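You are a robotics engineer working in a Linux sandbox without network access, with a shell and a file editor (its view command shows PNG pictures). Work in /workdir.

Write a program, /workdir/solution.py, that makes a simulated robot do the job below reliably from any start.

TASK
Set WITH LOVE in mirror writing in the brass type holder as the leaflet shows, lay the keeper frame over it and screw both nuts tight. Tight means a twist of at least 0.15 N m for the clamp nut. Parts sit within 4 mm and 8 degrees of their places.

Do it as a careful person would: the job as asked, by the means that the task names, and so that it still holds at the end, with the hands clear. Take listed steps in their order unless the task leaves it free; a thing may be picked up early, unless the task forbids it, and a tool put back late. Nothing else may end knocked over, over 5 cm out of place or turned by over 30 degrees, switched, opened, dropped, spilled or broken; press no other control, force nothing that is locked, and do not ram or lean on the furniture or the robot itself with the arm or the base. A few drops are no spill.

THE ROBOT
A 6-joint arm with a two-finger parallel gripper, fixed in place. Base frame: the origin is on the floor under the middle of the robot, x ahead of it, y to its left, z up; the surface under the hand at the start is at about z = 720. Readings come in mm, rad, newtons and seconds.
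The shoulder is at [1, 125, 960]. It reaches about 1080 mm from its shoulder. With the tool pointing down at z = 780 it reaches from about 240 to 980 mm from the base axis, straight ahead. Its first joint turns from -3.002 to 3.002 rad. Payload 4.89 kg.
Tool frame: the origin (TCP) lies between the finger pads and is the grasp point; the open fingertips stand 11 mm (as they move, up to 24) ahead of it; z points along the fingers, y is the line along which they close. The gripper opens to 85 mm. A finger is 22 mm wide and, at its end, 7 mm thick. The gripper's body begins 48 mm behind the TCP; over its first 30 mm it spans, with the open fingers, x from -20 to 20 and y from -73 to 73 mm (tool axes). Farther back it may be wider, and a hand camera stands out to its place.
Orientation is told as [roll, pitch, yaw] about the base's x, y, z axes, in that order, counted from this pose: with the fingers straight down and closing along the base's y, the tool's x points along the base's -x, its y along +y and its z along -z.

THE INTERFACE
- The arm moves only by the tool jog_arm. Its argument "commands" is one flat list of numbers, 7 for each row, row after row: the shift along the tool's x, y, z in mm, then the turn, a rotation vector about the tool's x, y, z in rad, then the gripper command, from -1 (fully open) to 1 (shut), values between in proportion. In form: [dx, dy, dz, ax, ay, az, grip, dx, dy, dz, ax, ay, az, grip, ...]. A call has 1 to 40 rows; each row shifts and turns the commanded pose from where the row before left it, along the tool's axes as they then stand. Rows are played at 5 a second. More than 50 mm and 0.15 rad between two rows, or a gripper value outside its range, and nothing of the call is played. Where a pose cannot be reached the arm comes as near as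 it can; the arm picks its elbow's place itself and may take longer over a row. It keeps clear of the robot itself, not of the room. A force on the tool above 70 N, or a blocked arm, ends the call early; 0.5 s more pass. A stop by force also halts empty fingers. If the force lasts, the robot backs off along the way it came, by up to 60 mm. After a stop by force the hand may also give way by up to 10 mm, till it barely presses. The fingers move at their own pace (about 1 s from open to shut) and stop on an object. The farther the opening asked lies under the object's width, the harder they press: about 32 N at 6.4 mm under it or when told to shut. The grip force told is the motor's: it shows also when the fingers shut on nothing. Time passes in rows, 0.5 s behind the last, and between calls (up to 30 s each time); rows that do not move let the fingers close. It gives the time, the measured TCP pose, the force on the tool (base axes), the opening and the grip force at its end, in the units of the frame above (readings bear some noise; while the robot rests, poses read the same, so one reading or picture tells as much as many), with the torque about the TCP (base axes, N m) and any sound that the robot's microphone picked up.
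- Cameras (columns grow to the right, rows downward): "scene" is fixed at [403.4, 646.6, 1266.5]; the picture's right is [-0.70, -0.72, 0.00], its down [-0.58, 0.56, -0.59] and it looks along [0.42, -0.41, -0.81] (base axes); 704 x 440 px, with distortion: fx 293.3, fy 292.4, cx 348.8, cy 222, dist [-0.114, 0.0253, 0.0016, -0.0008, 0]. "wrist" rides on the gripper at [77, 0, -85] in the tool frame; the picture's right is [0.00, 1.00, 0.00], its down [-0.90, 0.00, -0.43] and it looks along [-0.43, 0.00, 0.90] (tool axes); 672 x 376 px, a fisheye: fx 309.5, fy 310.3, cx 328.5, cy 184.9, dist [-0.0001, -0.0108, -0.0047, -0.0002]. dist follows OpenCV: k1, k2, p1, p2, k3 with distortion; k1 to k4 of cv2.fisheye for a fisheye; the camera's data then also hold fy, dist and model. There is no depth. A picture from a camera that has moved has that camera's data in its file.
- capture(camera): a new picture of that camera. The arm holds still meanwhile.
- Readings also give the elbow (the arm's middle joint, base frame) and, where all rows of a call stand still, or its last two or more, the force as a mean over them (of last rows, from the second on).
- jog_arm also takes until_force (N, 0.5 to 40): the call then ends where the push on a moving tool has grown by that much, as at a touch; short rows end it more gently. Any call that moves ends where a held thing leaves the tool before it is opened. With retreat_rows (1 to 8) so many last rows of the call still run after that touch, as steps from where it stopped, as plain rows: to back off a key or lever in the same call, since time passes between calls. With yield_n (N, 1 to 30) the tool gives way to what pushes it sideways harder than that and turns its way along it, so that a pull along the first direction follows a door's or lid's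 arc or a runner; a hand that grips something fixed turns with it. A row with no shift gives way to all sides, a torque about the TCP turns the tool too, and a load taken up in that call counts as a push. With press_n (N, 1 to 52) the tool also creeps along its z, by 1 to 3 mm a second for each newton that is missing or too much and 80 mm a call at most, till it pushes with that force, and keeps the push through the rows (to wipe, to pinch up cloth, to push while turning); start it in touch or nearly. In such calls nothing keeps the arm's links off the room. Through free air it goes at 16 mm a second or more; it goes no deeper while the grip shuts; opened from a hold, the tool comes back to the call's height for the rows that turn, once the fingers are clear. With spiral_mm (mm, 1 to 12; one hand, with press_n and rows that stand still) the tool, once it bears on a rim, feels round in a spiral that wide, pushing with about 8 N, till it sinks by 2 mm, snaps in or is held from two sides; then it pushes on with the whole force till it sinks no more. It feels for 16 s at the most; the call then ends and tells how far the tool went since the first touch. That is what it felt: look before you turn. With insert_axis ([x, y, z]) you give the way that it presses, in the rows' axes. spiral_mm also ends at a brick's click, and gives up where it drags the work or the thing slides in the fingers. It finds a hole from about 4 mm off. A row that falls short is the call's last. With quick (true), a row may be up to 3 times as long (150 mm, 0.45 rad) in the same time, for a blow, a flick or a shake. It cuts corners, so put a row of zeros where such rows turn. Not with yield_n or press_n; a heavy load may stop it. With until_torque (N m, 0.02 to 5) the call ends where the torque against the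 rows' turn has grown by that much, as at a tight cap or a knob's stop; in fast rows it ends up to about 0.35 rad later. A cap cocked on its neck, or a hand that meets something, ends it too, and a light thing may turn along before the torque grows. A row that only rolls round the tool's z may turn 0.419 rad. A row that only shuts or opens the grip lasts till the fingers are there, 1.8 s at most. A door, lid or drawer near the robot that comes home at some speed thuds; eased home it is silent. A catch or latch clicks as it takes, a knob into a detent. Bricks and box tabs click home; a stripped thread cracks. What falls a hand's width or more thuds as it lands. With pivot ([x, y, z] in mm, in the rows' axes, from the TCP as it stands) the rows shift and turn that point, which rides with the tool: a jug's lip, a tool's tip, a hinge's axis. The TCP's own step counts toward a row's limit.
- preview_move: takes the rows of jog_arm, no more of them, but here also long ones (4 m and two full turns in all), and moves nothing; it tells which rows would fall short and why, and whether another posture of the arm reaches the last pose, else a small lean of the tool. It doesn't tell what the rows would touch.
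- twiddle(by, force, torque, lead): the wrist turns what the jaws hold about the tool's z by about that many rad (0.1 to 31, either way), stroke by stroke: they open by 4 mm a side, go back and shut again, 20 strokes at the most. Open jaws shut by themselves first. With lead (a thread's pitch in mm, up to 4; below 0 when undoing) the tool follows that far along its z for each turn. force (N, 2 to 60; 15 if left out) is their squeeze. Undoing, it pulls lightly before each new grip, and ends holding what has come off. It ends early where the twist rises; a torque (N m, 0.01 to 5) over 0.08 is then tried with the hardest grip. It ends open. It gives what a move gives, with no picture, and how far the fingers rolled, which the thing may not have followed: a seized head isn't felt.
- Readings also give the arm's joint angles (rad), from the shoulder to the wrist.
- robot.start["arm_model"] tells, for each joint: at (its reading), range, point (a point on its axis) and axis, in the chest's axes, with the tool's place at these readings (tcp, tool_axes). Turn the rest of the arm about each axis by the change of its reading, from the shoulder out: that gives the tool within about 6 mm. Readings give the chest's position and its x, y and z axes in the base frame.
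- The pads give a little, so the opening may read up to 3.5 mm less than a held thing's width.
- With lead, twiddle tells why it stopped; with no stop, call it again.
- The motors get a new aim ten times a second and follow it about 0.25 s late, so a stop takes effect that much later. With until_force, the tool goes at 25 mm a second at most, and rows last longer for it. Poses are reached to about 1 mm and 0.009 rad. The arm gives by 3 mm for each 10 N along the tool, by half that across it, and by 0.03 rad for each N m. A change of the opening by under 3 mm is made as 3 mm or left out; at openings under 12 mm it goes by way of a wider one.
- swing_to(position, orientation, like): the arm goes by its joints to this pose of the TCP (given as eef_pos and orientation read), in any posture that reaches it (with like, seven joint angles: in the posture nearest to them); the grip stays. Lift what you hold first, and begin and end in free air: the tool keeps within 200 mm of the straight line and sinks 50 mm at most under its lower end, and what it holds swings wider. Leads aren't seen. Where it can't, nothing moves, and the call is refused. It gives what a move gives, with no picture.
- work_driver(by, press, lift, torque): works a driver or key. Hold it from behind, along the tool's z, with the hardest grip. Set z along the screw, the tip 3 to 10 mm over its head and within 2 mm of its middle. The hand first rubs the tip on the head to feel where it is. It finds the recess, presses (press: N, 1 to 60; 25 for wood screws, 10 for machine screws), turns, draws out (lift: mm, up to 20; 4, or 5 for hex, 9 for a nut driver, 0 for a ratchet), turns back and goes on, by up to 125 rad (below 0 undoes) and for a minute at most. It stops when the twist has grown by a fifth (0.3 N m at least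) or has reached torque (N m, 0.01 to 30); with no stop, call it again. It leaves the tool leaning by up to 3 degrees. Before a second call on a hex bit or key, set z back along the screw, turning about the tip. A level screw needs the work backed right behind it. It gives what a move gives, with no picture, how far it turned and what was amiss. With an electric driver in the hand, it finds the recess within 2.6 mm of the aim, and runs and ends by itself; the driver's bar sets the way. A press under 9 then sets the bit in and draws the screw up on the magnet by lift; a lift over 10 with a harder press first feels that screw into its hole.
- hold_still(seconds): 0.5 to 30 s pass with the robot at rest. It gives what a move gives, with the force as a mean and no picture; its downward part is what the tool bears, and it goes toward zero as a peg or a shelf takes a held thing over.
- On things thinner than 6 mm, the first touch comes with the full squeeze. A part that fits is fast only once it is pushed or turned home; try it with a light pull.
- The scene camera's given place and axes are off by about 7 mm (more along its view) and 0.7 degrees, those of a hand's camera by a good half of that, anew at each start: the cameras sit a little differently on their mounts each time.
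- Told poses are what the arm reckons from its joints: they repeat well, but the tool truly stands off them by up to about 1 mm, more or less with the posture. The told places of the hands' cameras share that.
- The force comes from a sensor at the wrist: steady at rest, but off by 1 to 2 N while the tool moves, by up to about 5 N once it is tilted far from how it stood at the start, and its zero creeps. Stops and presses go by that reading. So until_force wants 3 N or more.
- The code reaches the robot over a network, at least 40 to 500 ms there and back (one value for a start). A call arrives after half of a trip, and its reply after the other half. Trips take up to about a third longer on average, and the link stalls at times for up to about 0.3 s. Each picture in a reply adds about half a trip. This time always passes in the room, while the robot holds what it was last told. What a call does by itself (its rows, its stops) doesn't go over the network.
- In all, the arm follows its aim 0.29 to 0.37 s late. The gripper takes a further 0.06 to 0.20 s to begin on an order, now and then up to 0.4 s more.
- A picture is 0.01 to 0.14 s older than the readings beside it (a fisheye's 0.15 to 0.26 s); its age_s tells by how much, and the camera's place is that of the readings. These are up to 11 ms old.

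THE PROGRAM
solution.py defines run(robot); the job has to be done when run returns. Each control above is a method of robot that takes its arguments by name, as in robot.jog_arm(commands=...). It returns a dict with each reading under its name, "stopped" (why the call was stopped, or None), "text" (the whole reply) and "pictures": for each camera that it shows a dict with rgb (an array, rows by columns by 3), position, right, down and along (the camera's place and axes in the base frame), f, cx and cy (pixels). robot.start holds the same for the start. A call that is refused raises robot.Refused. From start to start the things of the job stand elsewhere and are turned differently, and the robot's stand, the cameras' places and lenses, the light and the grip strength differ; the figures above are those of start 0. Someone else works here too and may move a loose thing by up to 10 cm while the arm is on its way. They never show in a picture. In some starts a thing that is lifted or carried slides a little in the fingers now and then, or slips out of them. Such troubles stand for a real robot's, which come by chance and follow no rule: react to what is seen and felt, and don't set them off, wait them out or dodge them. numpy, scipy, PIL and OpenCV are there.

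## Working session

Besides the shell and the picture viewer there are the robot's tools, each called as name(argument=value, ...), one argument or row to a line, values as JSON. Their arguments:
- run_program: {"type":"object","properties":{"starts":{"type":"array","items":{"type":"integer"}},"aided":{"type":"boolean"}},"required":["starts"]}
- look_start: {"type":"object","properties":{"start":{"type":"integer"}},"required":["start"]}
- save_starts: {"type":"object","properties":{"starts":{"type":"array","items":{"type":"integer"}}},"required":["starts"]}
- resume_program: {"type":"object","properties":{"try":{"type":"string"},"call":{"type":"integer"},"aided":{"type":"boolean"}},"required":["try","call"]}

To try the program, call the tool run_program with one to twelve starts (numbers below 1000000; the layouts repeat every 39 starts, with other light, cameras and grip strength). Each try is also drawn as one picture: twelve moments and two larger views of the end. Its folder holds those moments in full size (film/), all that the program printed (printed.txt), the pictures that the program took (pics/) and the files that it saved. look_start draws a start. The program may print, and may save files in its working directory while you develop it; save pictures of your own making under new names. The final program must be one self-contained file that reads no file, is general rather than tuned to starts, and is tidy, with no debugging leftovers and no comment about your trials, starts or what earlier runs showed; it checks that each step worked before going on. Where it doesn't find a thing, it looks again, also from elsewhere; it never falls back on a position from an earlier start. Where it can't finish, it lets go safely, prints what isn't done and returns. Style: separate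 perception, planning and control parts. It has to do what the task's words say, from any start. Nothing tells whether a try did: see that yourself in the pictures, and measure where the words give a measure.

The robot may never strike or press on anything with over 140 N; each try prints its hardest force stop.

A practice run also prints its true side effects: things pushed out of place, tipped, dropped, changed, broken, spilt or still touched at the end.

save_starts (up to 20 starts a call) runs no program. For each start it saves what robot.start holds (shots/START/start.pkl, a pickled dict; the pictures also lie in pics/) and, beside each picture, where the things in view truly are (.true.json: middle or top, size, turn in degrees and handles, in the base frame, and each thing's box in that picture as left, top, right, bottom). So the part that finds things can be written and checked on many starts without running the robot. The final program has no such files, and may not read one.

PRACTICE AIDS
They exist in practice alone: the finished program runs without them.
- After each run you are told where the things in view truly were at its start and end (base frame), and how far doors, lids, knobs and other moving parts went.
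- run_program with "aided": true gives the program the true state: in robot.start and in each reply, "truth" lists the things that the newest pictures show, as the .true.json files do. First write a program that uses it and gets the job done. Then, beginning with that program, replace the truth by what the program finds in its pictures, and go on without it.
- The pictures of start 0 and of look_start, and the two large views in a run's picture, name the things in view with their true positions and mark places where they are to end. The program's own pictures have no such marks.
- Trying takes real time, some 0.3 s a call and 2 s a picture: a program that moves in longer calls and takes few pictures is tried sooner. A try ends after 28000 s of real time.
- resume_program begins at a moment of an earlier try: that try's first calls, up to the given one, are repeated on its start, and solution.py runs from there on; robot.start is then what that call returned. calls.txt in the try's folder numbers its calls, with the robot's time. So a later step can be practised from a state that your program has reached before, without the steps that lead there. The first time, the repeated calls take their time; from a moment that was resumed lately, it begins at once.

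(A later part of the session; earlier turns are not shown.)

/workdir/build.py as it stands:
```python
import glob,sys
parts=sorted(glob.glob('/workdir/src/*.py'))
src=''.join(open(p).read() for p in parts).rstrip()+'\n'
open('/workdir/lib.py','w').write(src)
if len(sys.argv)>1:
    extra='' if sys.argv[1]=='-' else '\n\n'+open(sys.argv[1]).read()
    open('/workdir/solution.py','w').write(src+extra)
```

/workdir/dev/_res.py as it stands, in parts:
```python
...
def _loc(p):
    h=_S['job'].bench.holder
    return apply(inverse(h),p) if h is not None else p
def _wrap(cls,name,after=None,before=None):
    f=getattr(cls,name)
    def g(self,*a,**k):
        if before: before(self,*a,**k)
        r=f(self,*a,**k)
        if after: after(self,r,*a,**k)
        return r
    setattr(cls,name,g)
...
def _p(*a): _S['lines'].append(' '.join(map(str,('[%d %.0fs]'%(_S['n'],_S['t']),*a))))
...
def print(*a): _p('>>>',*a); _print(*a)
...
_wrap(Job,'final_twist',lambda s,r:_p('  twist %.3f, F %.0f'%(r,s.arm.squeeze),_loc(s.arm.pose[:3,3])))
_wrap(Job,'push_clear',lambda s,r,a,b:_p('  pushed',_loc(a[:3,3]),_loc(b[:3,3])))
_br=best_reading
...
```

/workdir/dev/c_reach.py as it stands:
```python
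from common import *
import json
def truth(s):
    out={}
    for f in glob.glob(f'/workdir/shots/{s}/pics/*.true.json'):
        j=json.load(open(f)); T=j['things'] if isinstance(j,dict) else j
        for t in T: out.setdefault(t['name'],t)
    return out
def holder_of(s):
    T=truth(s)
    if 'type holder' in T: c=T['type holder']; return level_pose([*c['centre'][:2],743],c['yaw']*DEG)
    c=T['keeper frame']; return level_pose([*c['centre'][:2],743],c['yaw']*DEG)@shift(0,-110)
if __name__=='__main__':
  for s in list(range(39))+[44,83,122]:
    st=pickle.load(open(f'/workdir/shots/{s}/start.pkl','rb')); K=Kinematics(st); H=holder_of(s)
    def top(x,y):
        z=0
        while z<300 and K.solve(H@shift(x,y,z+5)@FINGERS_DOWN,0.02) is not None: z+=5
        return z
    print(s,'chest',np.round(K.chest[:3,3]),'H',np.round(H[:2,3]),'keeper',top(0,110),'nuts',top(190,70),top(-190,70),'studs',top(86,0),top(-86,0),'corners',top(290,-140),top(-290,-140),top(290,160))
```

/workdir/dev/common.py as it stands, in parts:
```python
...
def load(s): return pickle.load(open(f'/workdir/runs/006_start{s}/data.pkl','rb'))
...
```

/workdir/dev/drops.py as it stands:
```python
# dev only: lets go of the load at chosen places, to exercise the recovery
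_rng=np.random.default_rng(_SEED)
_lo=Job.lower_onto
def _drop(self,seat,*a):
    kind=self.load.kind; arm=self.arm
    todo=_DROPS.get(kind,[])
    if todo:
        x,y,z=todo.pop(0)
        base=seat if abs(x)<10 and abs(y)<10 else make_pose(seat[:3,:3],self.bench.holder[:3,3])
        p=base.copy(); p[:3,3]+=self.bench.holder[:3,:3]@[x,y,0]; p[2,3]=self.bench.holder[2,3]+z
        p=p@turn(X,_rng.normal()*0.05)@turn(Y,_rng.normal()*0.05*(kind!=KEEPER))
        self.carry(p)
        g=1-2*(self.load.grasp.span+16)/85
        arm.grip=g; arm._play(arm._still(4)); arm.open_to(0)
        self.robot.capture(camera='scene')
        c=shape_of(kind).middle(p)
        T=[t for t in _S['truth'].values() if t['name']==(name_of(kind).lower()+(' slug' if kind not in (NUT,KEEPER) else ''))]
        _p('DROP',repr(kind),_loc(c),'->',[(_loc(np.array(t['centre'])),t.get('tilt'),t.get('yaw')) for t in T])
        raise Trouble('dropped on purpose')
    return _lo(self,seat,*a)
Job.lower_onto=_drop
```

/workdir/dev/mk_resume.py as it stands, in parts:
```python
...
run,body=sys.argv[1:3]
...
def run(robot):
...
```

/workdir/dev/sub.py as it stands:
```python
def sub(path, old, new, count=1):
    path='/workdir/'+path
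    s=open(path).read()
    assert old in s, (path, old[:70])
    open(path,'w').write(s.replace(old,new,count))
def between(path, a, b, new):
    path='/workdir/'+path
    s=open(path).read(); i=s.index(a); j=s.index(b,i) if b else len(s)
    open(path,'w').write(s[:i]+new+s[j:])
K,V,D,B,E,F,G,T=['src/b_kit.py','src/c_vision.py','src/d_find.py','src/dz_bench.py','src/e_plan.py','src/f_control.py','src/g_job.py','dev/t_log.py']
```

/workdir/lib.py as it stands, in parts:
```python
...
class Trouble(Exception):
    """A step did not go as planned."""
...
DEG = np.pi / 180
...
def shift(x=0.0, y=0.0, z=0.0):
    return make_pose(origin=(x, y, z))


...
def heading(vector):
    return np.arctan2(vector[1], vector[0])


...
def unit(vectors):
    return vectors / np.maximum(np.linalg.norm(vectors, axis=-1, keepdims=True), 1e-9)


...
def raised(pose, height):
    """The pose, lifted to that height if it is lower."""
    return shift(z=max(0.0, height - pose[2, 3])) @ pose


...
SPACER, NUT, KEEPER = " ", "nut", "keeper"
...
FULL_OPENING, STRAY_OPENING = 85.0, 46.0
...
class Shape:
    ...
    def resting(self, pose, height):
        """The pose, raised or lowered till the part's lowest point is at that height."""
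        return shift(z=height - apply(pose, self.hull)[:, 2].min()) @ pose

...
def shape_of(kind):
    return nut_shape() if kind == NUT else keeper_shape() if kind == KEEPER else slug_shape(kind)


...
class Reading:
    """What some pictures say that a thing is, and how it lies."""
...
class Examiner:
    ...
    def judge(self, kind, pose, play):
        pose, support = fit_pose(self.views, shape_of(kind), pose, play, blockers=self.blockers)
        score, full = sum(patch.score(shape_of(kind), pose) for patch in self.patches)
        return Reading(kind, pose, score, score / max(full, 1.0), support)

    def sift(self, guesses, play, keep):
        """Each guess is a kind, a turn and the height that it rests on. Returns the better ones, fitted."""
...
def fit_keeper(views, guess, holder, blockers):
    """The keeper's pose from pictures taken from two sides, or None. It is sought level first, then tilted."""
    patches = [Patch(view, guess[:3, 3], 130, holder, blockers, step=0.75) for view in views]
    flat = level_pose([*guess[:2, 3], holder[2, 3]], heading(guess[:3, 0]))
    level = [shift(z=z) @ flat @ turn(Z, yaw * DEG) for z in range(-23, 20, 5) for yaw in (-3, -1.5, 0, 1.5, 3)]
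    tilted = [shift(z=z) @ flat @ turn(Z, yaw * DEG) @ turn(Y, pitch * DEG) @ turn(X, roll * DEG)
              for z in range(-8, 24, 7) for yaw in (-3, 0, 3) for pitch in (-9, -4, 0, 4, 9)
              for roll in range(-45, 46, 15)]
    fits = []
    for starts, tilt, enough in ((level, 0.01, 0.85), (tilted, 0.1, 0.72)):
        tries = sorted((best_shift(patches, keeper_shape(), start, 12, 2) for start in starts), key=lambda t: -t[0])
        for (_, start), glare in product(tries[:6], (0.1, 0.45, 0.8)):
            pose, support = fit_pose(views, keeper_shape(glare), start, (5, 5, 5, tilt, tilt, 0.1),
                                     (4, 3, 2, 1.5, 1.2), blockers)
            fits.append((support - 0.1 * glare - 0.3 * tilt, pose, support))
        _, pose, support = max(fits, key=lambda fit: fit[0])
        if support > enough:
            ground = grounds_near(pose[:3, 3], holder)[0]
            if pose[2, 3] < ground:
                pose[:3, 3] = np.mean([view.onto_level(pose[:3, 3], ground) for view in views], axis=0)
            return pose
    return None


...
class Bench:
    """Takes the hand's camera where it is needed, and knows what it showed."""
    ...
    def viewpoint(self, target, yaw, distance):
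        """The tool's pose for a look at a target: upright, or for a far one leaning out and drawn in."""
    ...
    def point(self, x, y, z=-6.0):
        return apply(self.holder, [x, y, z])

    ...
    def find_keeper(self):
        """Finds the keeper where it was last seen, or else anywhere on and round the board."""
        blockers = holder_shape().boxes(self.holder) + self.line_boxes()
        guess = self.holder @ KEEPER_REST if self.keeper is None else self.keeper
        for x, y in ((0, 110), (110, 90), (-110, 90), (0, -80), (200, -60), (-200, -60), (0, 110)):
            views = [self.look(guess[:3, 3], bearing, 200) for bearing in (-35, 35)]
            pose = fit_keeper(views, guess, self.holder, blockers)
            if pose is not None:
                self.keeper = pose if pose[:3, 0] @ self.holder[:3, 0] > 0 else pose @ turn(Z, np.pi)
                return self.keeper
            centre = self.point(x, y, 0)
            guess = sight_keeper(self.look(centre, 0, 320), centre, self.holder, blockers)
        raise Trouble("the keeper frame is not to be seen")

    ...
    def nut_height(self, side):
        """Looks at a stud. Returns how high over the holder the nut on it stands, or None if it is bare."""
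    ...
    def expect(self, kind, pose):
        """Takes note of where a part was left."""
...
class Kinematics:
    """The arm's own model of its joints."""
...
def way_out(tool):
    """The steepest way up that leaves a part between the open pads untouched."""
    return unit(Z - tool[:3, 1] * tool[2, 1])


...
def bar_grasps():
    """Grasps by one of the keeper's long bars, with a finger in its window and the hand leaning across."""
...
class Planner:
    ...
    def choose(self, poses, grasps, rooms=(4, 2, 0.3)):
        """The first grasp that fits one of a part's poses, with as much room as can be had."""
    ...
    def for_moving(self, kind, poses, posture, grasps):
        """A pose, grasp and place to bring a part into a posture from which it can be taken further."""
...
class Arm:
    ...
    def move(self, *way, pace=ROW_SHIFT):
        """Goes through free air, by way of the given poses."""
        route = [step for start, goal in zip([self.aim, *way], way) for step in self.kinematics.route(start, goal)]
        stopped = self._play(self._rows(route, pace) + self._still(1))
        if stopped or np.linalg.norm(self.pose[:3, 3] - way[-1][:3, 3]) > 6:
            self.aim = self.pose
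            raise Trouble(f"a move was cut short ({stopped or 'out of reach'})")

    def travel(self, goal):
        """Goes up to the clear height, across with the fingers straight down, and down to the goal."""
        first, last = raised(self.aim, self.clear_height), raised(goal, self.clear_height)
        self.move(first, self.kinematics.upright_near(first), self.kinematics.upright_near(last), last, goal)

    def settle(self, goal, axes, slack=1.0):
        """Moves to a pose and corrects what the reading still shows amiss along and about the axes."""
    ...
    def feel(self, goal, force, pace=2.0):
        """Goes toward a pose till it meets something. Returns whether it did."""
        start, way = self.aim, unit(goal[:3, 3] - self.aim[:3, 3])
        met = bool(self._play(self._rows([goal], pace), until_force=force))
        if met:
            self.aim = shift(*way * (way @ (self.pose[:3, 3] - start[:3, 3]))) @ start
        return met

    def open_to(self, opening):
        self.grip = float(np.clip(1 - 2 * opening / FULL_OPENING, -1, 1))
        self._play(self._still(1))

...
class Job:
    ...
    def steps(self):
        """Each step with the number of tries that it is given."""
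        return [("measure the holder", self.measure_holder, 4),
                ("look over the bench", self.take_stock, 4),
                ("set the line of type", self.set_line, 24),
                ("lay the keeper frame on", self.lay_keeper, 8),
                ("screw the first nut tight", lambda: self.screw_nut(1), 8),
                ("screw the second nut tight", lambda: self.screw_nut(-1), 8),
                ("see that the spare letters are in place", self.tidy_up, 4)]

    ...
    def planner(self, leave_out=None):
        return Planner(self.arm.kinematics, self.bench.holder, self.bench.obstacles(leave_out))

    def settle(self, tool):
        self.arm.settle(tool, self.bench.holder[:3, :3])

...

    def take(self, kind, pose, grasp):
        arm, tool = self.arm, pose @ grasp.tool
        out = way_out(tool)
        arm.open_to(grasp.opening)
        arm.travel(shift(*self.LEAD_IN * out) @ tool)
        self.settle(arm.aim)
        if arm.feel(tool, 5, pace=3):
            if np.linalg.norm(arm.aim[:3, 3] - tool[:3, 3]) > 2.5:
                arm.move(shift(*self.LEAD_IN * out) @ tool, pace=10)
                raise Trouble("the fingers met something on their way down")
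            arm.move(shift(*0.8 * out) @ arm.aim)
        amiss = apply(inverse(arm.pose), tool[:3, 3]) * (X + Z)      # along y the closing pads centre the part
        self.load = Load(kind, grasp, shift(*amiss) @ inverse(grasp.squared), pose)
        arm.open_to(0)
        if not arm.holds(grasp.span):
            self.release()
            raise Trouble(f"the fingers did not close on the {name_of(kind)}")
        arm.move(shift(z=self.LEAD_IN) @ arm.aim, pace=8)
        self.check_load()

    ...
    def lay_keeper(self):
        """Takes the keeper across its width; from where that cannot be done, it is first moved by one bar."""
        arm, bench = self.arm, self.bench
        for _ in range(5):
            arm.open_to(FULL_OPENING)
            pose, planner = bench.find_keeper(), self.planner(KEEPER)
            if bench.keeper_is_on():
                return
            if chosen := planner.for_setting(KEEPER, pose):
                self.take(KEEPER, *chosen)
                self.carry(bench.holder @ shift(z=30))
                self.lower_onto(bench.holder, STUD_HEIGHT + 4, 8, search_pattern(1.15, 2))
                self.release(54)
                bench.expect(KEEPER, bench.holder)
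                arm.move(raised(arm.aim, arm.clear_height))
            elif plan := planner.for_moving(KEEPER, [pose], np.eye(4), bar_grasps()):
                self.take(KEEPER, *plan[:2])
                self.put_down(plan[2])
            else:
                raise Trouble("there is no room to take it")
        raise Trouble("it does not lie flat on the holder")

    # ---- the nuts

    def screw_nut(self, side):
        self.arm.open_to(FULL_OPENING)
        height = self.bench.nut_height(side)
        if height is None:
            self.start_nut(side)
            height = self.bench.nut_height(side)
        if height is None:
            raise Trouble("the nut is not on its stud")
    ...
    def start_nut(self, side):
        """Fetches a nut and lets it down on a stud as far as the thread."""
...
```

```bash
cd /workdir/dev; cat > b_drop.py <<'EOF'
_SEED=1
_DROPS={KEEPER:[(12,22,40),(11,45,44),(1.5,2,24),(-25,-12,34)],NUT:[(3,2,26),(20,5,40),(140,40,42),(-120,60,42)]}
def body(job):
    Job.tighten_nut=lambda s,side,h:(s.arm.open_to(26),0.3)[1]
    st=job.steps()[1:]
    def nut(side):
        job.arm.open_to(FULL_OPENING)
        if job.bench.nut_height(side) is None: job.start_nut(side)
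        if job.bench.nut_height(side) is None: raise Trouble('not on')
    st[3]=('nut1',lambda:nut(1),8); st[4]=('nut2',lambda:nut(-1),8)
    job.steps=lambda:st
    job.run()
EOF
cat b_drop.py drops.py > _b.py; python3 mk_resume.py 025_start8 _b.py; sed -n 262,270p ../runs/025_start8/calls.txt | cut -c1-150
```

```text
262 508.3 s jog_arm
263 509.9 s jog_arm
264 511.7 s jog_arm
265 515.4 s jog_arm
266 515.5 s capture
267 516.7 s jog_arm
268 518.9 s jog_arm
269 519.1 s capture
270 522.4 s jog_arm
```

resume_program(
  try="025_start8",
  call=266,
  aided=true,
)

```text
start 8: the program ran to its end; ended at 941 s after 222 calls; force stops 0; side effects: none; picture: runs/027_start8/film.png
truly, at the start (base frame, mm): letter w slug middle [711.0, 368.0, 741.0], turned -20.0 degrees; letter i slug middle [865.0, 181.0, 741.0], turned -56.0 degrees; letter t slug middle [523.0, 504.0, 741.0], turned 145.0 degrees; letter h slug middle [584.0, 535.0, 741.0], turned 27.0 degrees; spacer slug middle [592.0, 397.0, 738.0], turned 176.0 degrees; letter l slug middle [572.0, 596.0, 741.0], turned -64.0 degrees; letter o slug middle [547.0, 476.0, 741.0], turned 130.0 degrees; letter v slug middle [734.0, 294.0, 741.0], turned 29.0 degrees; letter e slug middle [656.0, 346.0, 741.0], turned -42.0 degrees; keeper frame middle [817.0, 534.0, 742.0], turned -45.0 degrees; clamp nut middle [654.0, 640.0, 749.0], turned -45.0 degrees; clamp nut middle [923.0, 371.0, 749.0], turned -45.0 degrees; type holder middle [739.0, 456.0, 745.0], turned -45.0 degrees; type kit board middle [746.0, 463.0, 733.0], turned -45.0 degrees; letter k slug middle [544.0, 544.0, 741.0], turned -45.0 degrees
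truly, at the end (base frame, mm): letter w slug middle [777.0, 417.0, 749.0], turned -45.0 degrees; letter i slug middle [766.0, 429.0, 749.0], turned -45.0 degrees; letter t slug middle [758.0, 437.0, 749.0], turned -45.0 degrees; letter h slug middle [747.0, 448.0, 749.0], turned 135.0 degrees; spacer slug middle [739.0, 456.0, 746.0], turned 135.0 degrees; letter l slug middle [732.0, 463.0, 749.0], turned -45.0 degrees; letter o slug middle [721.0, 474.0, 749.0], turned 135.0 degrees; letter v slug middle [709.0, 486.0, 749.0], turned -45.0 degrees; letter e slug middle [699.0, 496.0, 749.0], turned -45.0 degrees; keeper frame middle [784.0, 500.0, 732.0], turned -45.0 degrees; clamp nut middle [654.0, 640.0, 749.0], turned -45.0 degrees; clamp nut middle [923.0, 371.0, 749.0], turned -45.0 degrees; type holder middle [739.0, 456.0, 745.0], turned -45.0 degrees; type kit board middle [746.0, 463.0, 733.0], turned -45.0 degrees; letter n slug middle [626.0, 555.0, 741.0], turned -45.0 degrees; foil type leaflet middle [907.0, 687.0, 853.0], turned -46.0 degrees
Could not yet lay the keeper frame on: dropped on purpose.
Could not yet lay the keeper frame on: dropped on purpose.
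Could not yet lay the keeper frame on: dropped on purpose.
Could not yet lay the keeper frame on: the fingers did not close on the keeper frame.
Could not yet lay the keeper frame on: the fingers did not close on the keeper frame.
Could not yet lay the keeper frame on: the fingers did not close on the keeper frame.
Could not yet lay the keeper frame on: the fingers did not close on the keeper frame.
Could not yet lay the keeper frame on: a move was cut short (stopped in row 4: the held thing left the tool; the commanded pose is now the measured one).
Not done: lay the keeper frame on; nut1; nut2; see that the spare letters are in place
```

```bash
cd /workdir; cut -c1-220 runs/027_start8/full.txt
```

```text
[4 522s]     keeperfit [ -0.2 110.   -3.7] T0.1
[4 522s] keeper [ -0.2 110.   -3.7] -0.0
[18 539s]   survey K(-201,-74)0.66 | N(-150,-9)0.68 | nut(-191,70)0.67 | nut(189,69)0.73
[23 550s]     keeperfit [ -0.3 110.1  -3.7] T0.1
[23 550s] keeper [ -0.3 110.1  -3.7] -0.2
[23 550s]   take 'keeper' lean 0 open 20.3 span 11.3
[28 563s]     feel False [-0.6 94.  20.4] left 0.3 w 20.4
[30 566s]   took w 11.2 F 44
[30 566s]   put [   0. -100.  -13.] T0
[32 573s]     feel True [   0.5 -115.6   10.7] left 3.8 w 11.2
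[39 585s]     keeperfit [  0.7 -99.1 -13. ] T0.1
[39 585s] keeper [  0.7 -99.1 -13. ] -0.0
[39 585s]   take 'keeper' lean 0 open 58 span 44.0
[43 595s]     feel False [  1.1 -99.    8.2] left 0.5 w 58.0
[45 598s]   took w 43.6 F 44
[50 606s] DROP 'keeper' [12.  22.  42.5] -> [(array([11.8, 50.9, -7.3]), 8, -44.0)]
[50 606s] >>> Could not yet lay the keeper frame on: dropped on purpose.
[58 619s]     keeperfit none
[64 630s]     keeperfit [ 12.9  50.5 -10.3] T8.3
[64 630s] keeper [ 12.9  50.5 -10.3] 0.5
[64 630s]   take 'keeper' lean 0 open 20.3 span 11.3
[69 643s]     feel False [13.  67.3 11.5] left 0.5 w 19.9
[71 646s]   took w 11.5 F 44
[71 646s]   put [  20. -100.  -13.] T0
[73 657s]     feel True [  20.6 -115.7   11.1] left 4.1 w 11.5
[80 668s]     keeperfit [ 20.6 -99.3 -13. ] T0.1
[80 668s] keeper [ 20.6 -99.3 -13. ] 0.6
[80 668s]   take 'keeper' lean 0 open 58 span 44.0
[85 678s]     feel False [ 20.3 -99.    8.6] left 0.5 w 58.3
[87 682s]   took w 43.6 F 43
[92 690s] DROP 'keeper' [11.  45.  46.5] -> [(array([ 9. , 48. , -7.3]), 9, 135.0)]
[92 690s] >>> Could not yet lay the keeper frame on: dropped on purpose.
[100 703s]     keeperfit none
[106 714s]     keeperfit [  9.6  47.5 -10.2] T9.5
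[106 714s] keeper [  9.6  47.5 -10.2] 0.2
[106 714s]   take 'keeper' lean 2 open 20.3 span 11.3
[111 727s]     feel False [ 9.4 65.1 13. ] left 0.7 w 20.4
[113 730s]   took w 11.2 F 44
[113 730s]   put [   0. -100.  -13.] T0
[115 741s]     feel True [  -0.3 -115.4   13.2] left 4.3 w 11.2
[122 751s]     keeperfit [ -0.7 -99.  -13. ] T0.1
[122 751s] keeper [ -0.7 -99.  -13. ] -0.1
[122 751s]   take 'keeper' lean 0 open 58 span 44.0
[127 762s]     feel False [ -1.  -98.6   8.2] left 0.6 w 58.0
[129 765s]   took w 43.6 F 42
[134 773s] DROP 'keeper' [ 1.5  1.9 26.5] -> [(array([-0.2, 17.6, 12.7]), 48, -45.0)]
[134 773s] >>> Could not yet lay the keeper frame on: dropped on purpose.
[142 787s]     keeperfit none
[148 797s]     keeperfit [-0.8 38.4 -5.5] T22.5
[148 797s] keeper [-0.8 38.4 -5.5] -0.1
[148 797s]   take 'keeper' lean 6 open 20.3 span 11.3
[153 810s]     feel False [-0.8 56.3 14.6] left 1.0 w 20.4
[156 815s] >>> Could not yet lay the keeper frame on: the fingers did not close on the keeper frame.
[163 827s]     keeperfit [-0.6 40.1 -5.8] T21.4
[163 827s] keeper [-0.6 40.1 -5.8] -0.0
[163 827s]   take 'keeper' lean 5 open 20.3 span 11.3
[169 841s]     feel False [-0.2 58.6 13.9] left 0.6 w 20.4
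[172 846s] >>> Could not yet lay the keeper frame on: the fingers did not close on the keeper frame.
[179 858s]     keeperfit [-0.7 43.  -6.4] T19.7
[179 858s] keeper [-0.7 43.  -6.4] -0.0
[179 858s]   take 'keeper' lean 4 open 20.3 span 11.3
[184 871s]     feel False [-1.4 61.3 13.9] left 1.2 w 20.4
[187 876s] >>> Could not yet lay the keeper frame on: the fingers did not close on the keeper frame.
[194 889s]     keeperfit [ -0.3  47.9 -10.3] T9.2
[194 889s] keeper [ -0.3  47.9 -10.3] -0.3
[194 889s]   take 'keeper' lean 1 open 20.3 span 11.3
[199 901s]     feel False [-0.2 65.2 13. ] left 0.5 w 19.9
[200 903s] STOP stopped in row 1: the held thing left the tool; the commanded pose is now the measured one
[202 906s] >>> Could not yet lay the keeper frame on: the fingers did not close on the keeper frame.
[209 918s]     keeperfit [ -0.2  54.4 -13. ] T0.1
[209 918s] keeper [ -0.2  54.4 -13. ] -0.4
[209 918s]   take 'keeper' lean 0 open 20.3 span 11.3
[213 928s]     feel False [ 0.5 70.4 12.5] left 0.8 w 19.9
[215 931s]   took w 11.2 F 44
[215 931s]   put [   0. -100.  -13.] T0
[216 933s] STOP stopped in row 4: the held thing left the tool; the commanded pose is now the measured one
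[216 933s] >>> Could not yet lay the keeper frame on: a move was cut short (stopped in row 4: the held thing left the tool; the commanded pose is now the measured one).
[222 941s] >>> Not done: lay the keeper frame on; nut1; nut2; see that the spare letters are in place
[222 941s] cpu 47
```

```bash
cd /workdir/dev; python3 - <<'EOF'
from sub import *
sub(G,'self.lay_keeper, 8)','self.lay_keeper, 12)')
sub('dev/b_drop.py','[(12,22,40),(11,45,44),(1.5,2,24),(-25,-12,34)]','[(-25,-12,34)]')
EOF
cat b_drop.py drops.py > _b.py; python3 mk_resume.py 025_start8 _b.py
```

```text
(no output)
```

resume_program(
  try="025_start8",
  call=266,
  aided=true,
)

```text
start 8: the program ran to its end; ended at 1834 s after 641 calls; force stops 0; side effects: none; picture: runs/028_start8/film.png
truly, at the start (base frame, mm): letter w slug middle [711.0, 368.0, 741.0], turned -20.0 degrees; letter i slug middle [865.0, 181.0, 741.0], turned -56.0 degrees; letter t slug middle [523.0, 504.0, 741.0], turned 145.0 degrees; letter h slug middle [584.0, 535.0, 741.0], turned 27.0 degrees; spacer slug middle [592.0, 397.0, 738.0], turned 176.0 degrees; letter l slug middle [572.0, 596.0, 741.0], turned -64.0 degrees; letter o slug middle [547.0, 476.0, 741.0], turned 130.0 degrees; letter v slug middle [734.0, 294.0, 741.0], turned 29.0 degrees; letter e slug middle [656.0, 346.0, 741.0], turned -42.0 degrees; keeper frame middle [817.0, 534.0, 742.0], turned -45.0 degrees; clamp nut middle [654.0, 640.0, 749.0], turned -45.0 degrees; clamp nut middle [923.0, 371.0, 749.0], turned -45.0 degrees; type holder middle [739.0, 456.0, 745.0], turned -45.0 degrees; type kit board middle [746.0, 463.0, 733.0], turned -45.0 degrees; letter k slug middle [544.0, 544.0, 741.0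], turned -45.0 degrees
truly, at the end (base frame, mm): letter w slug middle [778.0, 418.0, 749.0], turned -45.0 degrees; letter i slug middle [766.0, 430.0, 749.0], turned -45.0 degrees; letter t slug middle [758.0, 438.0, 749.0], turned -45.0 degrees; letter h slug middle [747.0, 448.0, 749.0], turned 135.0 degrees; spacer slug middle [739.0, 457.0, 746.0], turned 135.0 degrees; letter l slug middle [732.0, 463.0, 749.0], turned -45.0 degrees; letter o slug middle [721.0, 474.0, 749.0], turned 135.0 degrees; letter v slug middle [709.0, 486.0, 749.0], turned -45.0 degrees; letter e slug middle [699.0, 496.0, 749.0], turned -45.0 degrees; keeper frame middle [740.0, 456.0, 746.0], turned -45.0 degrees; clamp nut middle [678.0, 517.0, 762.0], turned 76.0 degrees; clamp nut middle [800.0, 395.0, 762.0], turned -44.0 degrees; letter n slug middle [626.0, 555.0, 741.0], turned -45.0 degrees; letter k slug middle [545.0, 544.0, 741.0], turned -45.0 degrees; type holder middle [739.0, 456.0, 745.0], turned -45.0 degrees; type kit board middle [746.0, 463.0, 733.0], turned -45.0 degrees
Could not yet lay the keeper frame on: dropped on purpose.
Could not yet lay the keeper frame on: the fingers did not close on the keeper frame.
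Could not yet lay the keeper frame on: the fingers did not close on the keeper frame.
Could not yet lay the keeper frame on: the fingers did not close on the keeper frame.
Could not yet lay the keeper frame on: the fingers did not close on the keeper frame.
Could not yet lay the keeper frame on: the fingers did not close on the keeper frame.
Could not yet lay the keeper frame on: the fingers did not close on the keeper frame.
Could not yet lay the keeper frame on: the fingers did not close on the keeper frame.
Could not yet lay the keeper frame on: the fingers did not close on the keeper frame.
Could not yet lay the keeper frame on: the fingers did not close on the keeper frame.
Could not yet nut1: dropped on purpose.
Could not yet nut1: dropped on purpose.
Could not yet nut1: the fingers did not close on the clamp nut.
Could not yet nut1: dropped on purpose.
Could not yet nut1: dropped on purpose.
Done.
```

```bash
cd /workdir; cut -c1-200 runs/028_start8/full.txt | tail -n +16
```

```text
[52 610s] DROP 'keeper' [-25.  -12.   36.5] -> [(array([-23.6, -36.8,  -2.3]), 24, -45.0)]
[52 610s] >>> Could not yet lay the keeper frame on: dropped on purpose.
[60 623s]     keeperfit none
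[66 634s]     keeperfit [-23.3 -36.   -4.9] T23.0
[66 634s] keeper [-23.3 -36.   -4.9] -0.0
[66 634s]   take 'keeper' lean 7 open 20.3 span 11.3
[71 647s]     feel False [-23.3 -54.   14.1] left 0.6 w 19.9
[74 652s] >>> Could not yet lay the keeper frame on: the fingers did not close on the keeper frame.
[81 664s]     keeperfit [-22.9 -36.1  -4.7] T24.5
[81 664s] keeper [-22.9 -36.1  -4.7] -0.1
[81 664s]   take 'keeper' lean 2 open 17.3 span 11.3
[87 678s]     feel False [-23.1 -51.9  14.2] left 0.4 w 17.6
[90 683s] >>> Could not yet lay the keeper frame on: the fingers did not close on the keeper frame.
[97 695s]     keeperfit [-22.9 -36.8  -4.9] T22.0
[97 695s] keeper [-22.9 -36.8  -4.9] -0.1
[97 695s]   take 'keeper' lean 6 open 20.3 span 11.3
[102 708s]     feel False [-23.  -54.9  14.4] left 0.2 w 20.4
[105 712s] >>> Could not yet lay the keeper frame on: the fingers did not close on the keeper frame.
[112 724s]     keeperfit [-22.6 -37.3  -4.9] T23.8
[112 724s] keeper [-22.6 -37.3  -4.9] -0.1
[112 724s]   take 'keeper' lean 8 open 20.3 span 11.3
[117 737s]     feel False [-21.8 -56.6  13.9] left 1.0 w 20.4
[120 742s] >>> Could not yet lay the keeper frame on: the fingers did not close on the keeper frame.
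[127 754s]     keeperfit [-22.4 -38.5  -5.4] T21.7
[127 754s] keeper [-22.4 -38.5  -5.4] -0.0
[127 754s]   take 'keeper' lean 6 open 20.3 span 11.3
[132 767s]     feel False [-22.1 -56.9  13.5] left 0.6 w 20.4
[133 769s] STOP stopped in row 1: the held thing left the tool; the commanded pose is now the measured one
[135 772s] >>> Could not yet lay the keeper frame on: the fingers did not close on the keeper frame.
[142 784s]     keeperfit [-22.5 -44.8  -6.7] T16.9
[142 784s] keeper [-22.5 -44.8  -6.7] -0.0
[142 784s]   take 'keeper' lean 9 open 20.3 span 11.3
[147 797s]     feel False [-21.8 -65.1  13.6] left 0.8 w 20.8
[148 799s] STOP stopped in row 1: the held thing left the tool; the commanded pose is now the measured one
[150 802s] >>> Could not yet lay the keeper frame on: the fingers did not close on the keeper frame.
[157 814s]     keeperfit [-22.5 -49.2  -4.9] T1.1
[157 814s] keeper [-22.5 -49.2  -4.9] 0.0
[157 814s]   take 'keeper' lean 1 open 20.3 span 11.3
[161 823s]     feel False [-22.1 -66.6  18.5] left 0.8 w 20.8
[164 828s] >>> Could not yet lay the keeper frame on: the fingers did not close on the keeper frame.
[171 840s]     keeperfit [-22.7 -49.6  -3.9] T1.0
[171 840s] keeper [-22.7 -49.6  -3.9] -0.0
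[171 840s]   take 'keeper' lean 1 open 20.3 span 11.3
[176 851s]     feel False [-22.1 -66.6  19.8] left 0.7 w 20.4
[179 855s] >>> Could not yet lay the keeper frame on: the fingers did not close on the keeper frame.
[186 867s]     keeperfit [-22.4 -46.5 -10.2] T9.0
[186 867s] keeper [-22.4 -46.5 -10.2] -0.0
[186 867s]   take 'keeper' lean 1 open 20.3 span 11.3
[191 879s]     feel False [-22.3 -63.2  13. ] left 0.1 w 19.9
[192 880s] STOP stopped in row 1: the held thing left the tool; the commanded pose is now the measured one
[194 884s] >>> Could not yet lay the keeper frame on: the fingers did not close on the keeper frame.
[201 895s]     keeperfit [-22.5 -49.8 -10.3] T8.6
[201 895s] keeper [-22.5 -49.8 -10.3] 0.1
[201 895s]   take 'keeper' lean 1 open 20.3 span 11.3
[205 906s]     feel False [-22.2 -66.4  12.4] left 0.6 w 20.8
[207 908s]   took w 11.5 F 44
[207 908s]   put [ -20. -100.  -13.] T0
[209 915s]     feel True [ -19.3 -116.5   12.4] left 4.2 w 11.5
[216 927s]     keeperfit [-19.5 -99.8 -13. ] T0.2
[216 927s] keeper [-19.5 -99.8 -13. ] 0.3
[216 927s]   take 'keeper' lean 0 open 58 span 44.0
[220 936s]     feel False [ -19.1 -100.     8.1] left 0.6 w 58.3
[222 940s]   took w 43.6 F 43
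[224 942s]     held d [0.1 0.  0.9] rot [ 0.  -0.1  0. ] sup 0.84 ['TRUE', array([-0.1, -0.7,  0.5]), 0]
[227 949s]     feel True [ 0.7  0.1 22.1] left 5.1 w 43.6
[235 962s]     keeperfit [0.2 0.7 0.1] T0.2
[235 962s] keeper [0.2 0.7 0.1] -0.1
[240 974s]   stud 1 None 'nut' at [85.   0.7 12. ] yaw -0 T0 q-0.61 s0.18 l1.00
[249 987s]   examine [189.4  69. ] 'nut' at [189.4  69.    5.3] yaw 45 T0 q0.52 s0.73 l0.91
[249 987s]   take 'nut' lean 8 open 34 span 21.6
[254 1002s]     feel False [187.9  67.1  28.5] left 0.9 w 34.0
[256 1005s]   took w 21.6 F 44
[261 1014s] DROP 'nut' [89.5  2.1 33. ] -> [(array([127.8,  46.5,  -6.3]), 180, -122.0)]
[261 1014s] >>> Could not yet nut1: dropped on purpose.
[269 1027s]   stud 1 None 'nut' at [85.1  0.4 11.9] yaw -0 T0 q-0.61 s0.19 l1.00
[273 1032s]   newcomers [array([114.9,  35.6,   5.5])]
[278 1040s]   examine [-190.3   69.7] 'nut' at [-190.3   69.7    5.1] yaw 45 T0 q0.44 s0.74 l0.70
[278 1040s]   take 'nut' lean 0 open 34 span 21.6
[283 1050s]     feel False [-189.5   69.6   28.8] left 0.9 w 34.0
[285 1054s]   took w 20.8 F 44
[290 1065s] DROP 'nut' [19.8  5.3 47. ] -> [(array([22.4, 38.8, -6.3]), 180, 134.0)]
[290 1065s] >>> Could not yet nut1: dropped on purpose.
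[298 1078s]   stud 1 None 'nut' at [85.5  0.1 14.3] yaw -0 T0 q-0.61 s0.18 l1.00
[302 1083s]   newcomers [array([114.7,  35.1,   5.8]), array([21.5, 32.8,  3.5])]
[302 1083s]   lift_off [21.5 37.8 12.8] 180
[307 1092s]     feel False [21.6 38.1 13. ] left 0.5 w 46.4
[311 1104s]     feel False [ 20.8 -89.7  13.1] left 1.2 w 22.1
[318 1113s]   newcomers [array([115.2,  35.6,   5.8]), array([122.1,  27.4,  33.6])]
[323 1121s]   examine [ 20.2 -89.2] 'nut' at [ 20.2 -89.2  -9.1] yaw 45 T0 q0.51 s0.60 l0.17
[327 1130s]   examine [ 21.8 -89.2] 'nut' at [ 21.8 -89.2  -8.4] yaw 45 T0 q0.48 s0.59 l0.16
[327 1130s]   take 'nut' lean 0 open 34 span 21.6
[332 1140s]     feel False [ 22.  -89.2  15.3] left 0.3 w 34.4
[335 1145s] >>> Could not yet nut1: the fingers did not close on the clamp nut.
[342 1160s]   stud 1 None 'nut' at [85.2  0.5 12.4] yaw -0 T0 q-0.61 s0.16 l1.00
[346 1165s]   newcomers [array([115.5,  35.4,   5.3]), array([109.6, -53.4,  -2.7])]
[355 1186s]   examine [ 21.8 -89.2] none
[359 1197s]   survey K(-201,-74)0.65 | N(-150,-10)0.68 | nut(113,-70)0.75
[363 1204s]   examine [114.1 -70.1] 'nut' at [114.1 -70.1  -9.6] yaw 45 T0 q0.47 s0.58 l0.13
[363 1204s]   take 'nut' lean 0 open 34 span 21.6
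[367 1213s]     feel False [113.8 -69.7  13.5] left 0.7 w 33.6
[369 1216s]   took w 21.6 F 44
[374 1228s] DROP 'nut' [139.8  39.8  49. ] -> [(array([179.4,  35.8,  -6.3]), 0, 84.0)]
[374 1228s] >>> Could not yet nut1: dropped on purpose.
[382 1241s]   stud 1 None 'nut' at [86.1 -0.2 15.8] yaw 0 T0 q-0.61 s0.18 l1.00
[386 1246s]   newcomers [array([116. ,  35.5,   5. ]), array([120.9,  12.9,  30.7])]
[391 1252s]   survey K(-201,-74)0.65 | N(-150,-10)0.68 | nut(179,35)0.72 | nut(128,45)0.68 | ?(189,71)
[399 1275s]   examine [189.2  71.1] none
[407 1299s]   examine [128.3  45.7] 'nut' at [128.3  45.7  -7. ] yaw -135 T180 q0.41 s0.49 l0.29
[407 1299s]   take 'nut' lean 54 open 33.6 span 21.6
[414 1325s]     feel False [118.7  36.2  14.6] left 0.6 w 34.0
[416 1328s]   took w 21.6 F 44
[416 1328s]   put [246.1 -23.5  -2.2] T90
[418 1339s]     feel True [259.  -30.5  12.1] left 4.8 w 21.1
[429 1365s]   examine [242.1 -17.8] 'nut' at [242.1 -17.8  -2.8] yaw -31 T90 q0.43 s0.65 l0.28
[433 1377s]   examine [179.5  34.9] 'nut' at [179.5  34.9  -6.6] yaw 45 T0 q0.46 s0.68 l0.53
[433 1377s]   take 'nut' lean 0 open 34 span 21.6
[438 1389s]     feel False [179.4  34.9  17. ] left 0.1 w 34.0
[440 1392s]   took w 21.6 F 44
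[445 1406s] DROP 'nut' [-120.1   60.1   49. ] -> [(array([240.8, -17.3,  -3.3]), 90, -167.0)]
[445 1406s] >>> Could not yet nut1: dropped on purpose.
[453 1419s]   stud 1 None 'nut' at [86.1 -0.1  9.8] yaw 0 T0 q-0.61 s0.23 l1.00
[457 1424s]   newcomers [array([-105.6,   45.5,    9. ])]
[466 1445s]   examine [242.2 -17.7] 'nut' at [242.2 -17.7  -2.5] yaw 147 T90 q0.44 s0.67 l0.28
[466 1445s]   take 'nut' lean 0 open 33.6 span 21.6
[471 1458s]     feel False [240.6 -16.7  18.8] left 0.8 w 33.1
[473 1461s]   took w 21.1 F 44
[473 1461s]   put [246.1 -23.5  -2.2] T90
[475 1468s]     feel True [239.1 -18.5  19.5] left 4.5 w 21.1
[486 1492s]   examine [240.7 -19.4] 'nut' at [240.7 -19.4  -2.8] yaw -30 T90 q0.45 s0.66 l0.30
[494 1516s]   examine [240.7 -19.4] 'nut' at [240.7 -19.4  -2.9] yaw -28 T90 q0.45 s0.69 l0.33
[494 1516s]   take 'nut' lean 54 open 33.6 span 21.6
[498 1533s]     feel False [224.8 -10.2  10.6] left 0.8 w 34.0
[500 1536s]   took w 22.1 F 44
[500 1536s]   put [240. -20. -13.] T0
[502 1547s]     feel True [234. -32.  12.] left 3.8 w 22.1
[509 1558s]   examine [240.6 -20.3] 'nut' at [240.6 -20.3  -6.3] yaw 45 T0 q0.49 s0.73 l0.48
[513 1567s]   examine [240.7 -20.4] 'nut' at [240.7 -20.4  -6.2] yaw 45 T0 q0.50 s0.77 l0.48
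[513 1567s]   take 'nut' lean 0 open 34 span 21.6
[519 1579s]     feel False [240.3 -20.1  17.5] left 0.5 w 33.6
[521 1582s]   took w 21.6 F 43
[523 1589s]     held d [ 0.  -0.   1.4] rot [-0.  0.  0.] sup 0.73 ['TRUE', array([ 0.9,  0.7, -0.2]), 0]
[526 1594s]     feel True [86.6 -0.3 42.4] left 3.4 w 20.8
[533 1606s]   stud 1 10.529281004004247 'nut' at [85.8  0.  17.5] yaw -0 T0 q0.38 s0.65 l1.00
[538 1617s]   stud -1 None 'nut' at [-85.8   0.3  10.4] yaw 0 T0 q-0.62 s0.18 l1.00
[547 1628s]   survey K(-201,-74)0.65 | N(-150,-10)0.68 | ?(190,70)
[555 1650s]   examine [189.2  71. ] none
[565 1666s]   survey K(-201,-74)0.65 | N(-150,-10)0.68
[585 1692s]   survey K(-201,-74)0.65 | N(-150,-10)0.68 | nut(-119,62)0.53 | ?(189,70) | ?(-190,71)
[593 1717s]   examine [189.5  70.9] none
[601 1742s]   examine [-189.8   72. ] none
[609 1766s]   examine [-118.7   62.6] 'nut' at [-118.7   62.6   -7.4] yaw 45 T0 q0.40 s0.59 l0.58
[609 1766s]   take 'nut' lean 0 open 34 span 21.6
[614 1782s]     feel False [-118.5   62.7   15.5] left 0.7 w 33.6
[616 1785s]   took w 22.1 F 44
[618 1790s]     held d [ 0.  -0.   1.3] rot [-0.  0.  0.] sup 0.71 ['TRUE', array([ 0.9, -0.4, -0.9]), 0]
[621 1796s]     feel True [-85.8  -0.3  40.5] left 2.3 w 22.1
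[628 1808s]   stud -1 10.674340664351234 'nut' at [-86.2  -0.3  17.7] yaw -0 T0 q0.39 s0.60 l1.00
[633 1818s]   examine [-200.7  -74.9] 'K' at [-200.7  -74.9   -1.9] yaw -0 T0 q0.71 s0.86 l0.36
[638 1828s]   examine [-150.5   -9.9] 'N' at [-150.5   -9.9   -1.4] yaw 180 T0 q0.73 s0.75 l0.50
[641 1834s] >>> Done.
[641 1834s] cpu 139
```

```bash
cd /workdir/dev; cat > _e.py <<'EOF'
from sub import *
sub(D,'''        score, full = sum(patch.score(shape_of(kind), pose) for patch in self.patches)
        return Reading(kind, pose, score, score / max(full, 1.0), support)

    def sift''','''        pose = raised(pose, shape_of(kind).resting(pose, min(self.grounds) - 1.0)[2, 3])
        score, full = sum(patch.score(shape_of(kind), pose) for patch in self.patches)
        return Reading(kind, pose, score, score / max(full, 1.0), support)

    def sift''')
between(G,'    def take(self, kind, pose, grasp):','        amiss = apply','''    def reach_round(self, tool, opening):
        """Brings the open fingers down round a part."""
        arm, out = self.arm, way_out(tool)
        arm.open_to(opening)
        arm.travel(shift(*self.LEAD_IN * out) @ tool)
        self.settle(arm.aim)
        if arm.feel(tool, 5, pace=3):
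            if np.linalg.norm(arm.aim[:3, 3] - tool[:3, 3]) > 2.5:
                arm.move(shift(*self.LEAD_IN * out) @ tool, pace=10)
                raise Trouble("the fingers met something on their way down")
            arm.move(shift(*0.8 * out) @ arm.aim)

    def take(self, kind, pose, grasp):
        arm, tool = self.arm, pose @ grasp.tool
        self.reach_round(tool, grasp.opening)
''')
sub(G,'''            elif plan := planner.for_moving(KEEPER''','''            elif abs(pose[2, 1]) > np.sin(5 * DEG) and (chosen := planner.choose([pose], bar_grasps())):
                self.drag_flat(*chosen)
            elif plan := planner.for_moving(KEEPER''')
sub(G,'''    # ---- the nuts
''','''    def drag_flat(self, pose, grasp):
        """Draws a keeper that leans on something away from that, with one finger in its window."""
        arm, downhill = self.arm, unit(-pose[2, 1] * pose[:3, 1] * (X + Y))
        self.reach_round(pose @ grasp.tool, grasp.opening)
        start = arm.aim
        arm.feel(shift(*32 * downhill) @ start, 6, pace=3)
        self.bench.expect(KEEPER, shift(*0.85 * (arm.aim - start)[:3, 3]) @ pose)
        arm.move(shift(*-3 * downhill) @ arm.aim)
        arm.move(raised(arm.aim, arm.clear_height), pace=8)

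    # ---- the nuts
''')
sub(B,'for bearing in (-35, 35)]','for bearing in (-35, 35, 100)]')
sub(D,"from pictures taken from two sides","from pictures taken from several sides")
EOF
python3 _e.py; cd ..; python3 build.py; cd dev; cat > c_tmp.py <<'EOF'
from c_reach import *
class A: pass
for s in list(range(39)):
    st=pickle.load(open(f'/workdir/shots/{s}/start.pkl','rb')); a=A(); a.kinematics=Kinematics(st); b=Bench(a); b.holder=holder_of(s)
    def ok(t,br,d=200):
        for aside in (0,20,-20,45,-45):
            if b.viewpoint(t,heading(b.holder[:3,1])+(br+aside)*DEG,d) is not None: return br+aside
    print(s,[ok(b.point(0,110,-3),br) for br in (-35,35,100,-100)],[ok(b.point(x,70,-3),br,165) for x in (190,-190) for br in (-45,45,120,-120)])
EOF
timeout 500 python3 c_tmp.py
```

```text
0 [-35, 35, 100, -100] [-45, 45, 120, -120, -45, 45, 120, -120]
1 [-35, 35, 100, -100] [-45, 45, 120, -120, -45, 45, 120, -120]
2 [-35, 35, 100, -100] [-45, 45, 120, -120, -45, 45, 120, -120]
3 [-35, 35, 100, -100] [-45, 45, 120, -120, -45, 45, 120, -120]
4 [-35, 35, 100, -100] [-45, 45, 120, -120, -45, 45, 120, -120]
5 [-35, 35, 100, -100] [-45, 45, 120, -120, -45, 45, 120, -120]
6 [-35, 35, 100, -100] [-45, 45, 120, -120, -45, 45, 120, -120]
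7 [-35, 35, 100, -100] [-45, 45, 120, -120, -45, 45, 120, -120]
8 [-35, 35, 100, -100] [-45, 45, 120, -120, -45, 45, 120, -120]
9 [-35, 35, 100, -100] [-45, 45, 120, -120, -45, 45, 120, -120]
10 [-35, 35, 100, -100] [-45, 45, 120, -120, -45, 45, 120, -120]
11 [-35, 35, 100, -100] [-45, 45, 120, -120, -45, 45, 120, -120]
12 [-35, 35, 100, -100] [-45, 45, 120, -120, -45, 45, 120, -120]
13 [-35, 35, 100, -100] [-45, 45, 120, -120, -45, 45, 120, -120]
14 [-35, 35, 100, -100] [-45, 45, 120, -120, -45, 45, 120, -120]
15 [-35, 35, 100, -100] [-45, 45, 120, -120, -45, 45, 120, -120]
16 [-35, 35, 100, -100] [-45, 45, 120, -120, -45, 45, 120, -120]
17 [-35, 35, 100, -100] [-45, 45, 120, -120, -45, 45, 120, -120]
18 [-35, 35, 100, -100] [-45, 45, 120, -120, -45, 45, 120, -120]
19 [-35, 35, 100, -100] [-45, 45, 120, -120, -45, 45, 120, -120]
20 [-35, 35, 100, -100] [-45, 45, 120, -120, -45, 45, 120, -120]
21 [-35, 35, 100, -100] [-45, 45, 120, -120, -45, 45, 120, -120]
22 [-35, 35, 100, -100] [-45, 45, 120, -120, -45, 45, 120, -120]
23 [-35, 35, 100, -100] [-45, 45, 120, -120, -45, 45, 120, -120]
24 [-35, 35, 100, -100] [-45, 45, 120, -120, -45, 45, 120, -120]
25 [-35, 35, 100, -100] [-45, 45, 120, -120, -45, 45, 120, -120]
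26 [-35, 35, 100, -100] [-45, 45, 120, -120, -45, 45, 120, -120]
27 [-35, 35, 100, -100] [-45, 45, 120, -120, -45, 45, 120, -120]
28 [-35, 35, 100, -100] [-45, 45, 120, -120, -45, 45, 120, -120]
29 [-35, 35, 100, -100] [-45, 45, 120, -120, -45, 45, 120, -120]
30 [-35, 35, 100, -100] [-45, 45, 120, -120, -45, 45, 120, -120]
31 [-35, 35, 100, -100] [-45, 45, 120, -120, -45, 45, 120, -120]
32 [-35, 35, 100, -100] [-45, 45, 120, -120, -45, 45, 120, -120]
33 [-35, 35, 100, -100] [-45, 45, 120, -120, -45, 45, 120, -120]
34 [-35, 35, 100, -100] [-45, 45, 120, -120, -45, 45, 120, -120]
35 [-35, 35, 100, -100] [-45, 45, 120, -120, -45, 45, 120, -120]
36 [-35, 35, 100, -100] [-45, 45, 120, -120, -45, 45, 120, -120]
37 [-35, 35, 100, -100] [-45, 45, 120, -120, -45, 45, 120, -120]
38 [-35, 35, 100, -100] [-45, 45, 120, -120, -45, 45, 120, -120]
```

```bash
cd /workdir/dev; python3 - <<'EOF'
from sub import *
sub('dev/b_drop.py','[(-25,-12,34)]','[(-25,-12,34),(1.5,2,24),(30,70,40)]')
sub('dev/b_drop.py','[(3,2,26),(20,5,40),(140,40,42),(-120,60,42)]','[(3,2,26),(20,5,40),(55,-1,24),(-70,-3,26),(120,-80,40)]')
sub(T,"_wrap(Job,'push_clear'","_wrap(Job,'drag_flat',lambda s,r,a,b:_p('  dragged to',_loc(s.bench.keeper[:3,3])))\n_wrap(Job,'push_clear'")
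EOF
cat b_drop.py drops.py > _b.py; python3 mk_resume.py 025_start8 _b.py
```

```text
(no output)
```

resume_program(
  try="025_start8",
  call=266,
  aided=true,
)

```text
start 8: the program ran to its end; ended at 2127 s after 776 calls; force stops 0; side effects: none; picture: runs/029_start8/film.png
truly, at the start (base frame, mm): letter w slug middle [711.0, 368.0, 741.0], turned -20.0 degrees; letter i slug middle [865.0, 181.0, 741.0], turned -56.0 degrees; letter t slug middle [523.0, 504.0, 741.0], turned 145.0 degrees; letter h slug middle [584.0, 535.0, 741.0], turned 27.0 degrees; spacer slug middle [592.0, 397.0, 738.0], turned 176.0 degrees; letter l slug middle [572.0, 596.0, 741.0], turned -64.0 degrees; letter o slug middle [547.0, 476.0, 741.0], turned 130.0 degrees; letter v slug middle [734.0, 294.0, 741.0], turned 29.0 degrees; letter e slug middle [656.0, 346.0, 741.0], turned -42.0 degrees; keeper frame middle [817.0, 534.0, 742.0], turned -45.0 degrees; clamp nut middle [654.0, 640.0, 749.0], turned -45.0 degrees; clamp nut middle [923.0, 371.0, 749.0], turned -45.0 degrees; type holder middle [739.0, 456.0, 745.0], turned -45.0 degrees; type kit board middle [746.0, 463.0, 733.0], turned -45.0 degrees; letter k slug middle [544.0, 544.0, 741.0], turned -45.0 degrees
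truly, at the end (base frame, mm): letter w slug middle [777.0, 418.0, 749.0], turned -45.0 degrees; letter i slug middle [766.0, 429.0, 749.0], turned -45.0 degrees; letter t slug middle [758.0, 437.0, 749.0], turned -45.0 degrees; letter h slug middle [747.0, 448.0, 749.0], turned 135.0 degrees; spacer slug middle [738.0, 457.0, 746.0], turned 135.0 degrees; letter l slug middle [732.0, 463.0, 749.0], turned -45.0 degrees; letter o slug middle [721.0, 474.0, 749.0], turned 135.0 degrees; letter v slug middle [709.0, 486.0, 749.0], turned -45.0 degrees; letter e slug middle [699.0, 496.0, 749.0], turned -45.0 degrees; keeper frame middle [740.0, 456.0, 746.0], turned -45.0 degrees; clamp nut middle [678.0, 517.0, 762.0], turned -178.0 degrees; clamp nut middle [800.0, 395.0, 762.0], turned 59.0 degrees; letter n slug middle [626.0, 555.0, 741.0], turned -45.0 degrees; letter k slug middle [544.0, 544.0, 741.0], turned -45.0 degrees; type holder middle [739.0, 456.0, 745.0], turned -45.0 degrees; type kit board middle [746.0, 463.0, 733.0], turned -45.0 degrees
Could not yet lay the keeper frame on: dropped on purpose.
Could not yet lay the keeper frame on: dropped on purpose.
Could not yet lay the keeper frame on: dropped on purpose.
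Could not yet nut1: dropped on purpose.
Could not yet nut1: dropped on purpose.
Could not yet nut1: dropped on purpose.
Could not yet nut1: dropped on purpose.
Could not yet nut1: dropped on purpose.
Done.
```

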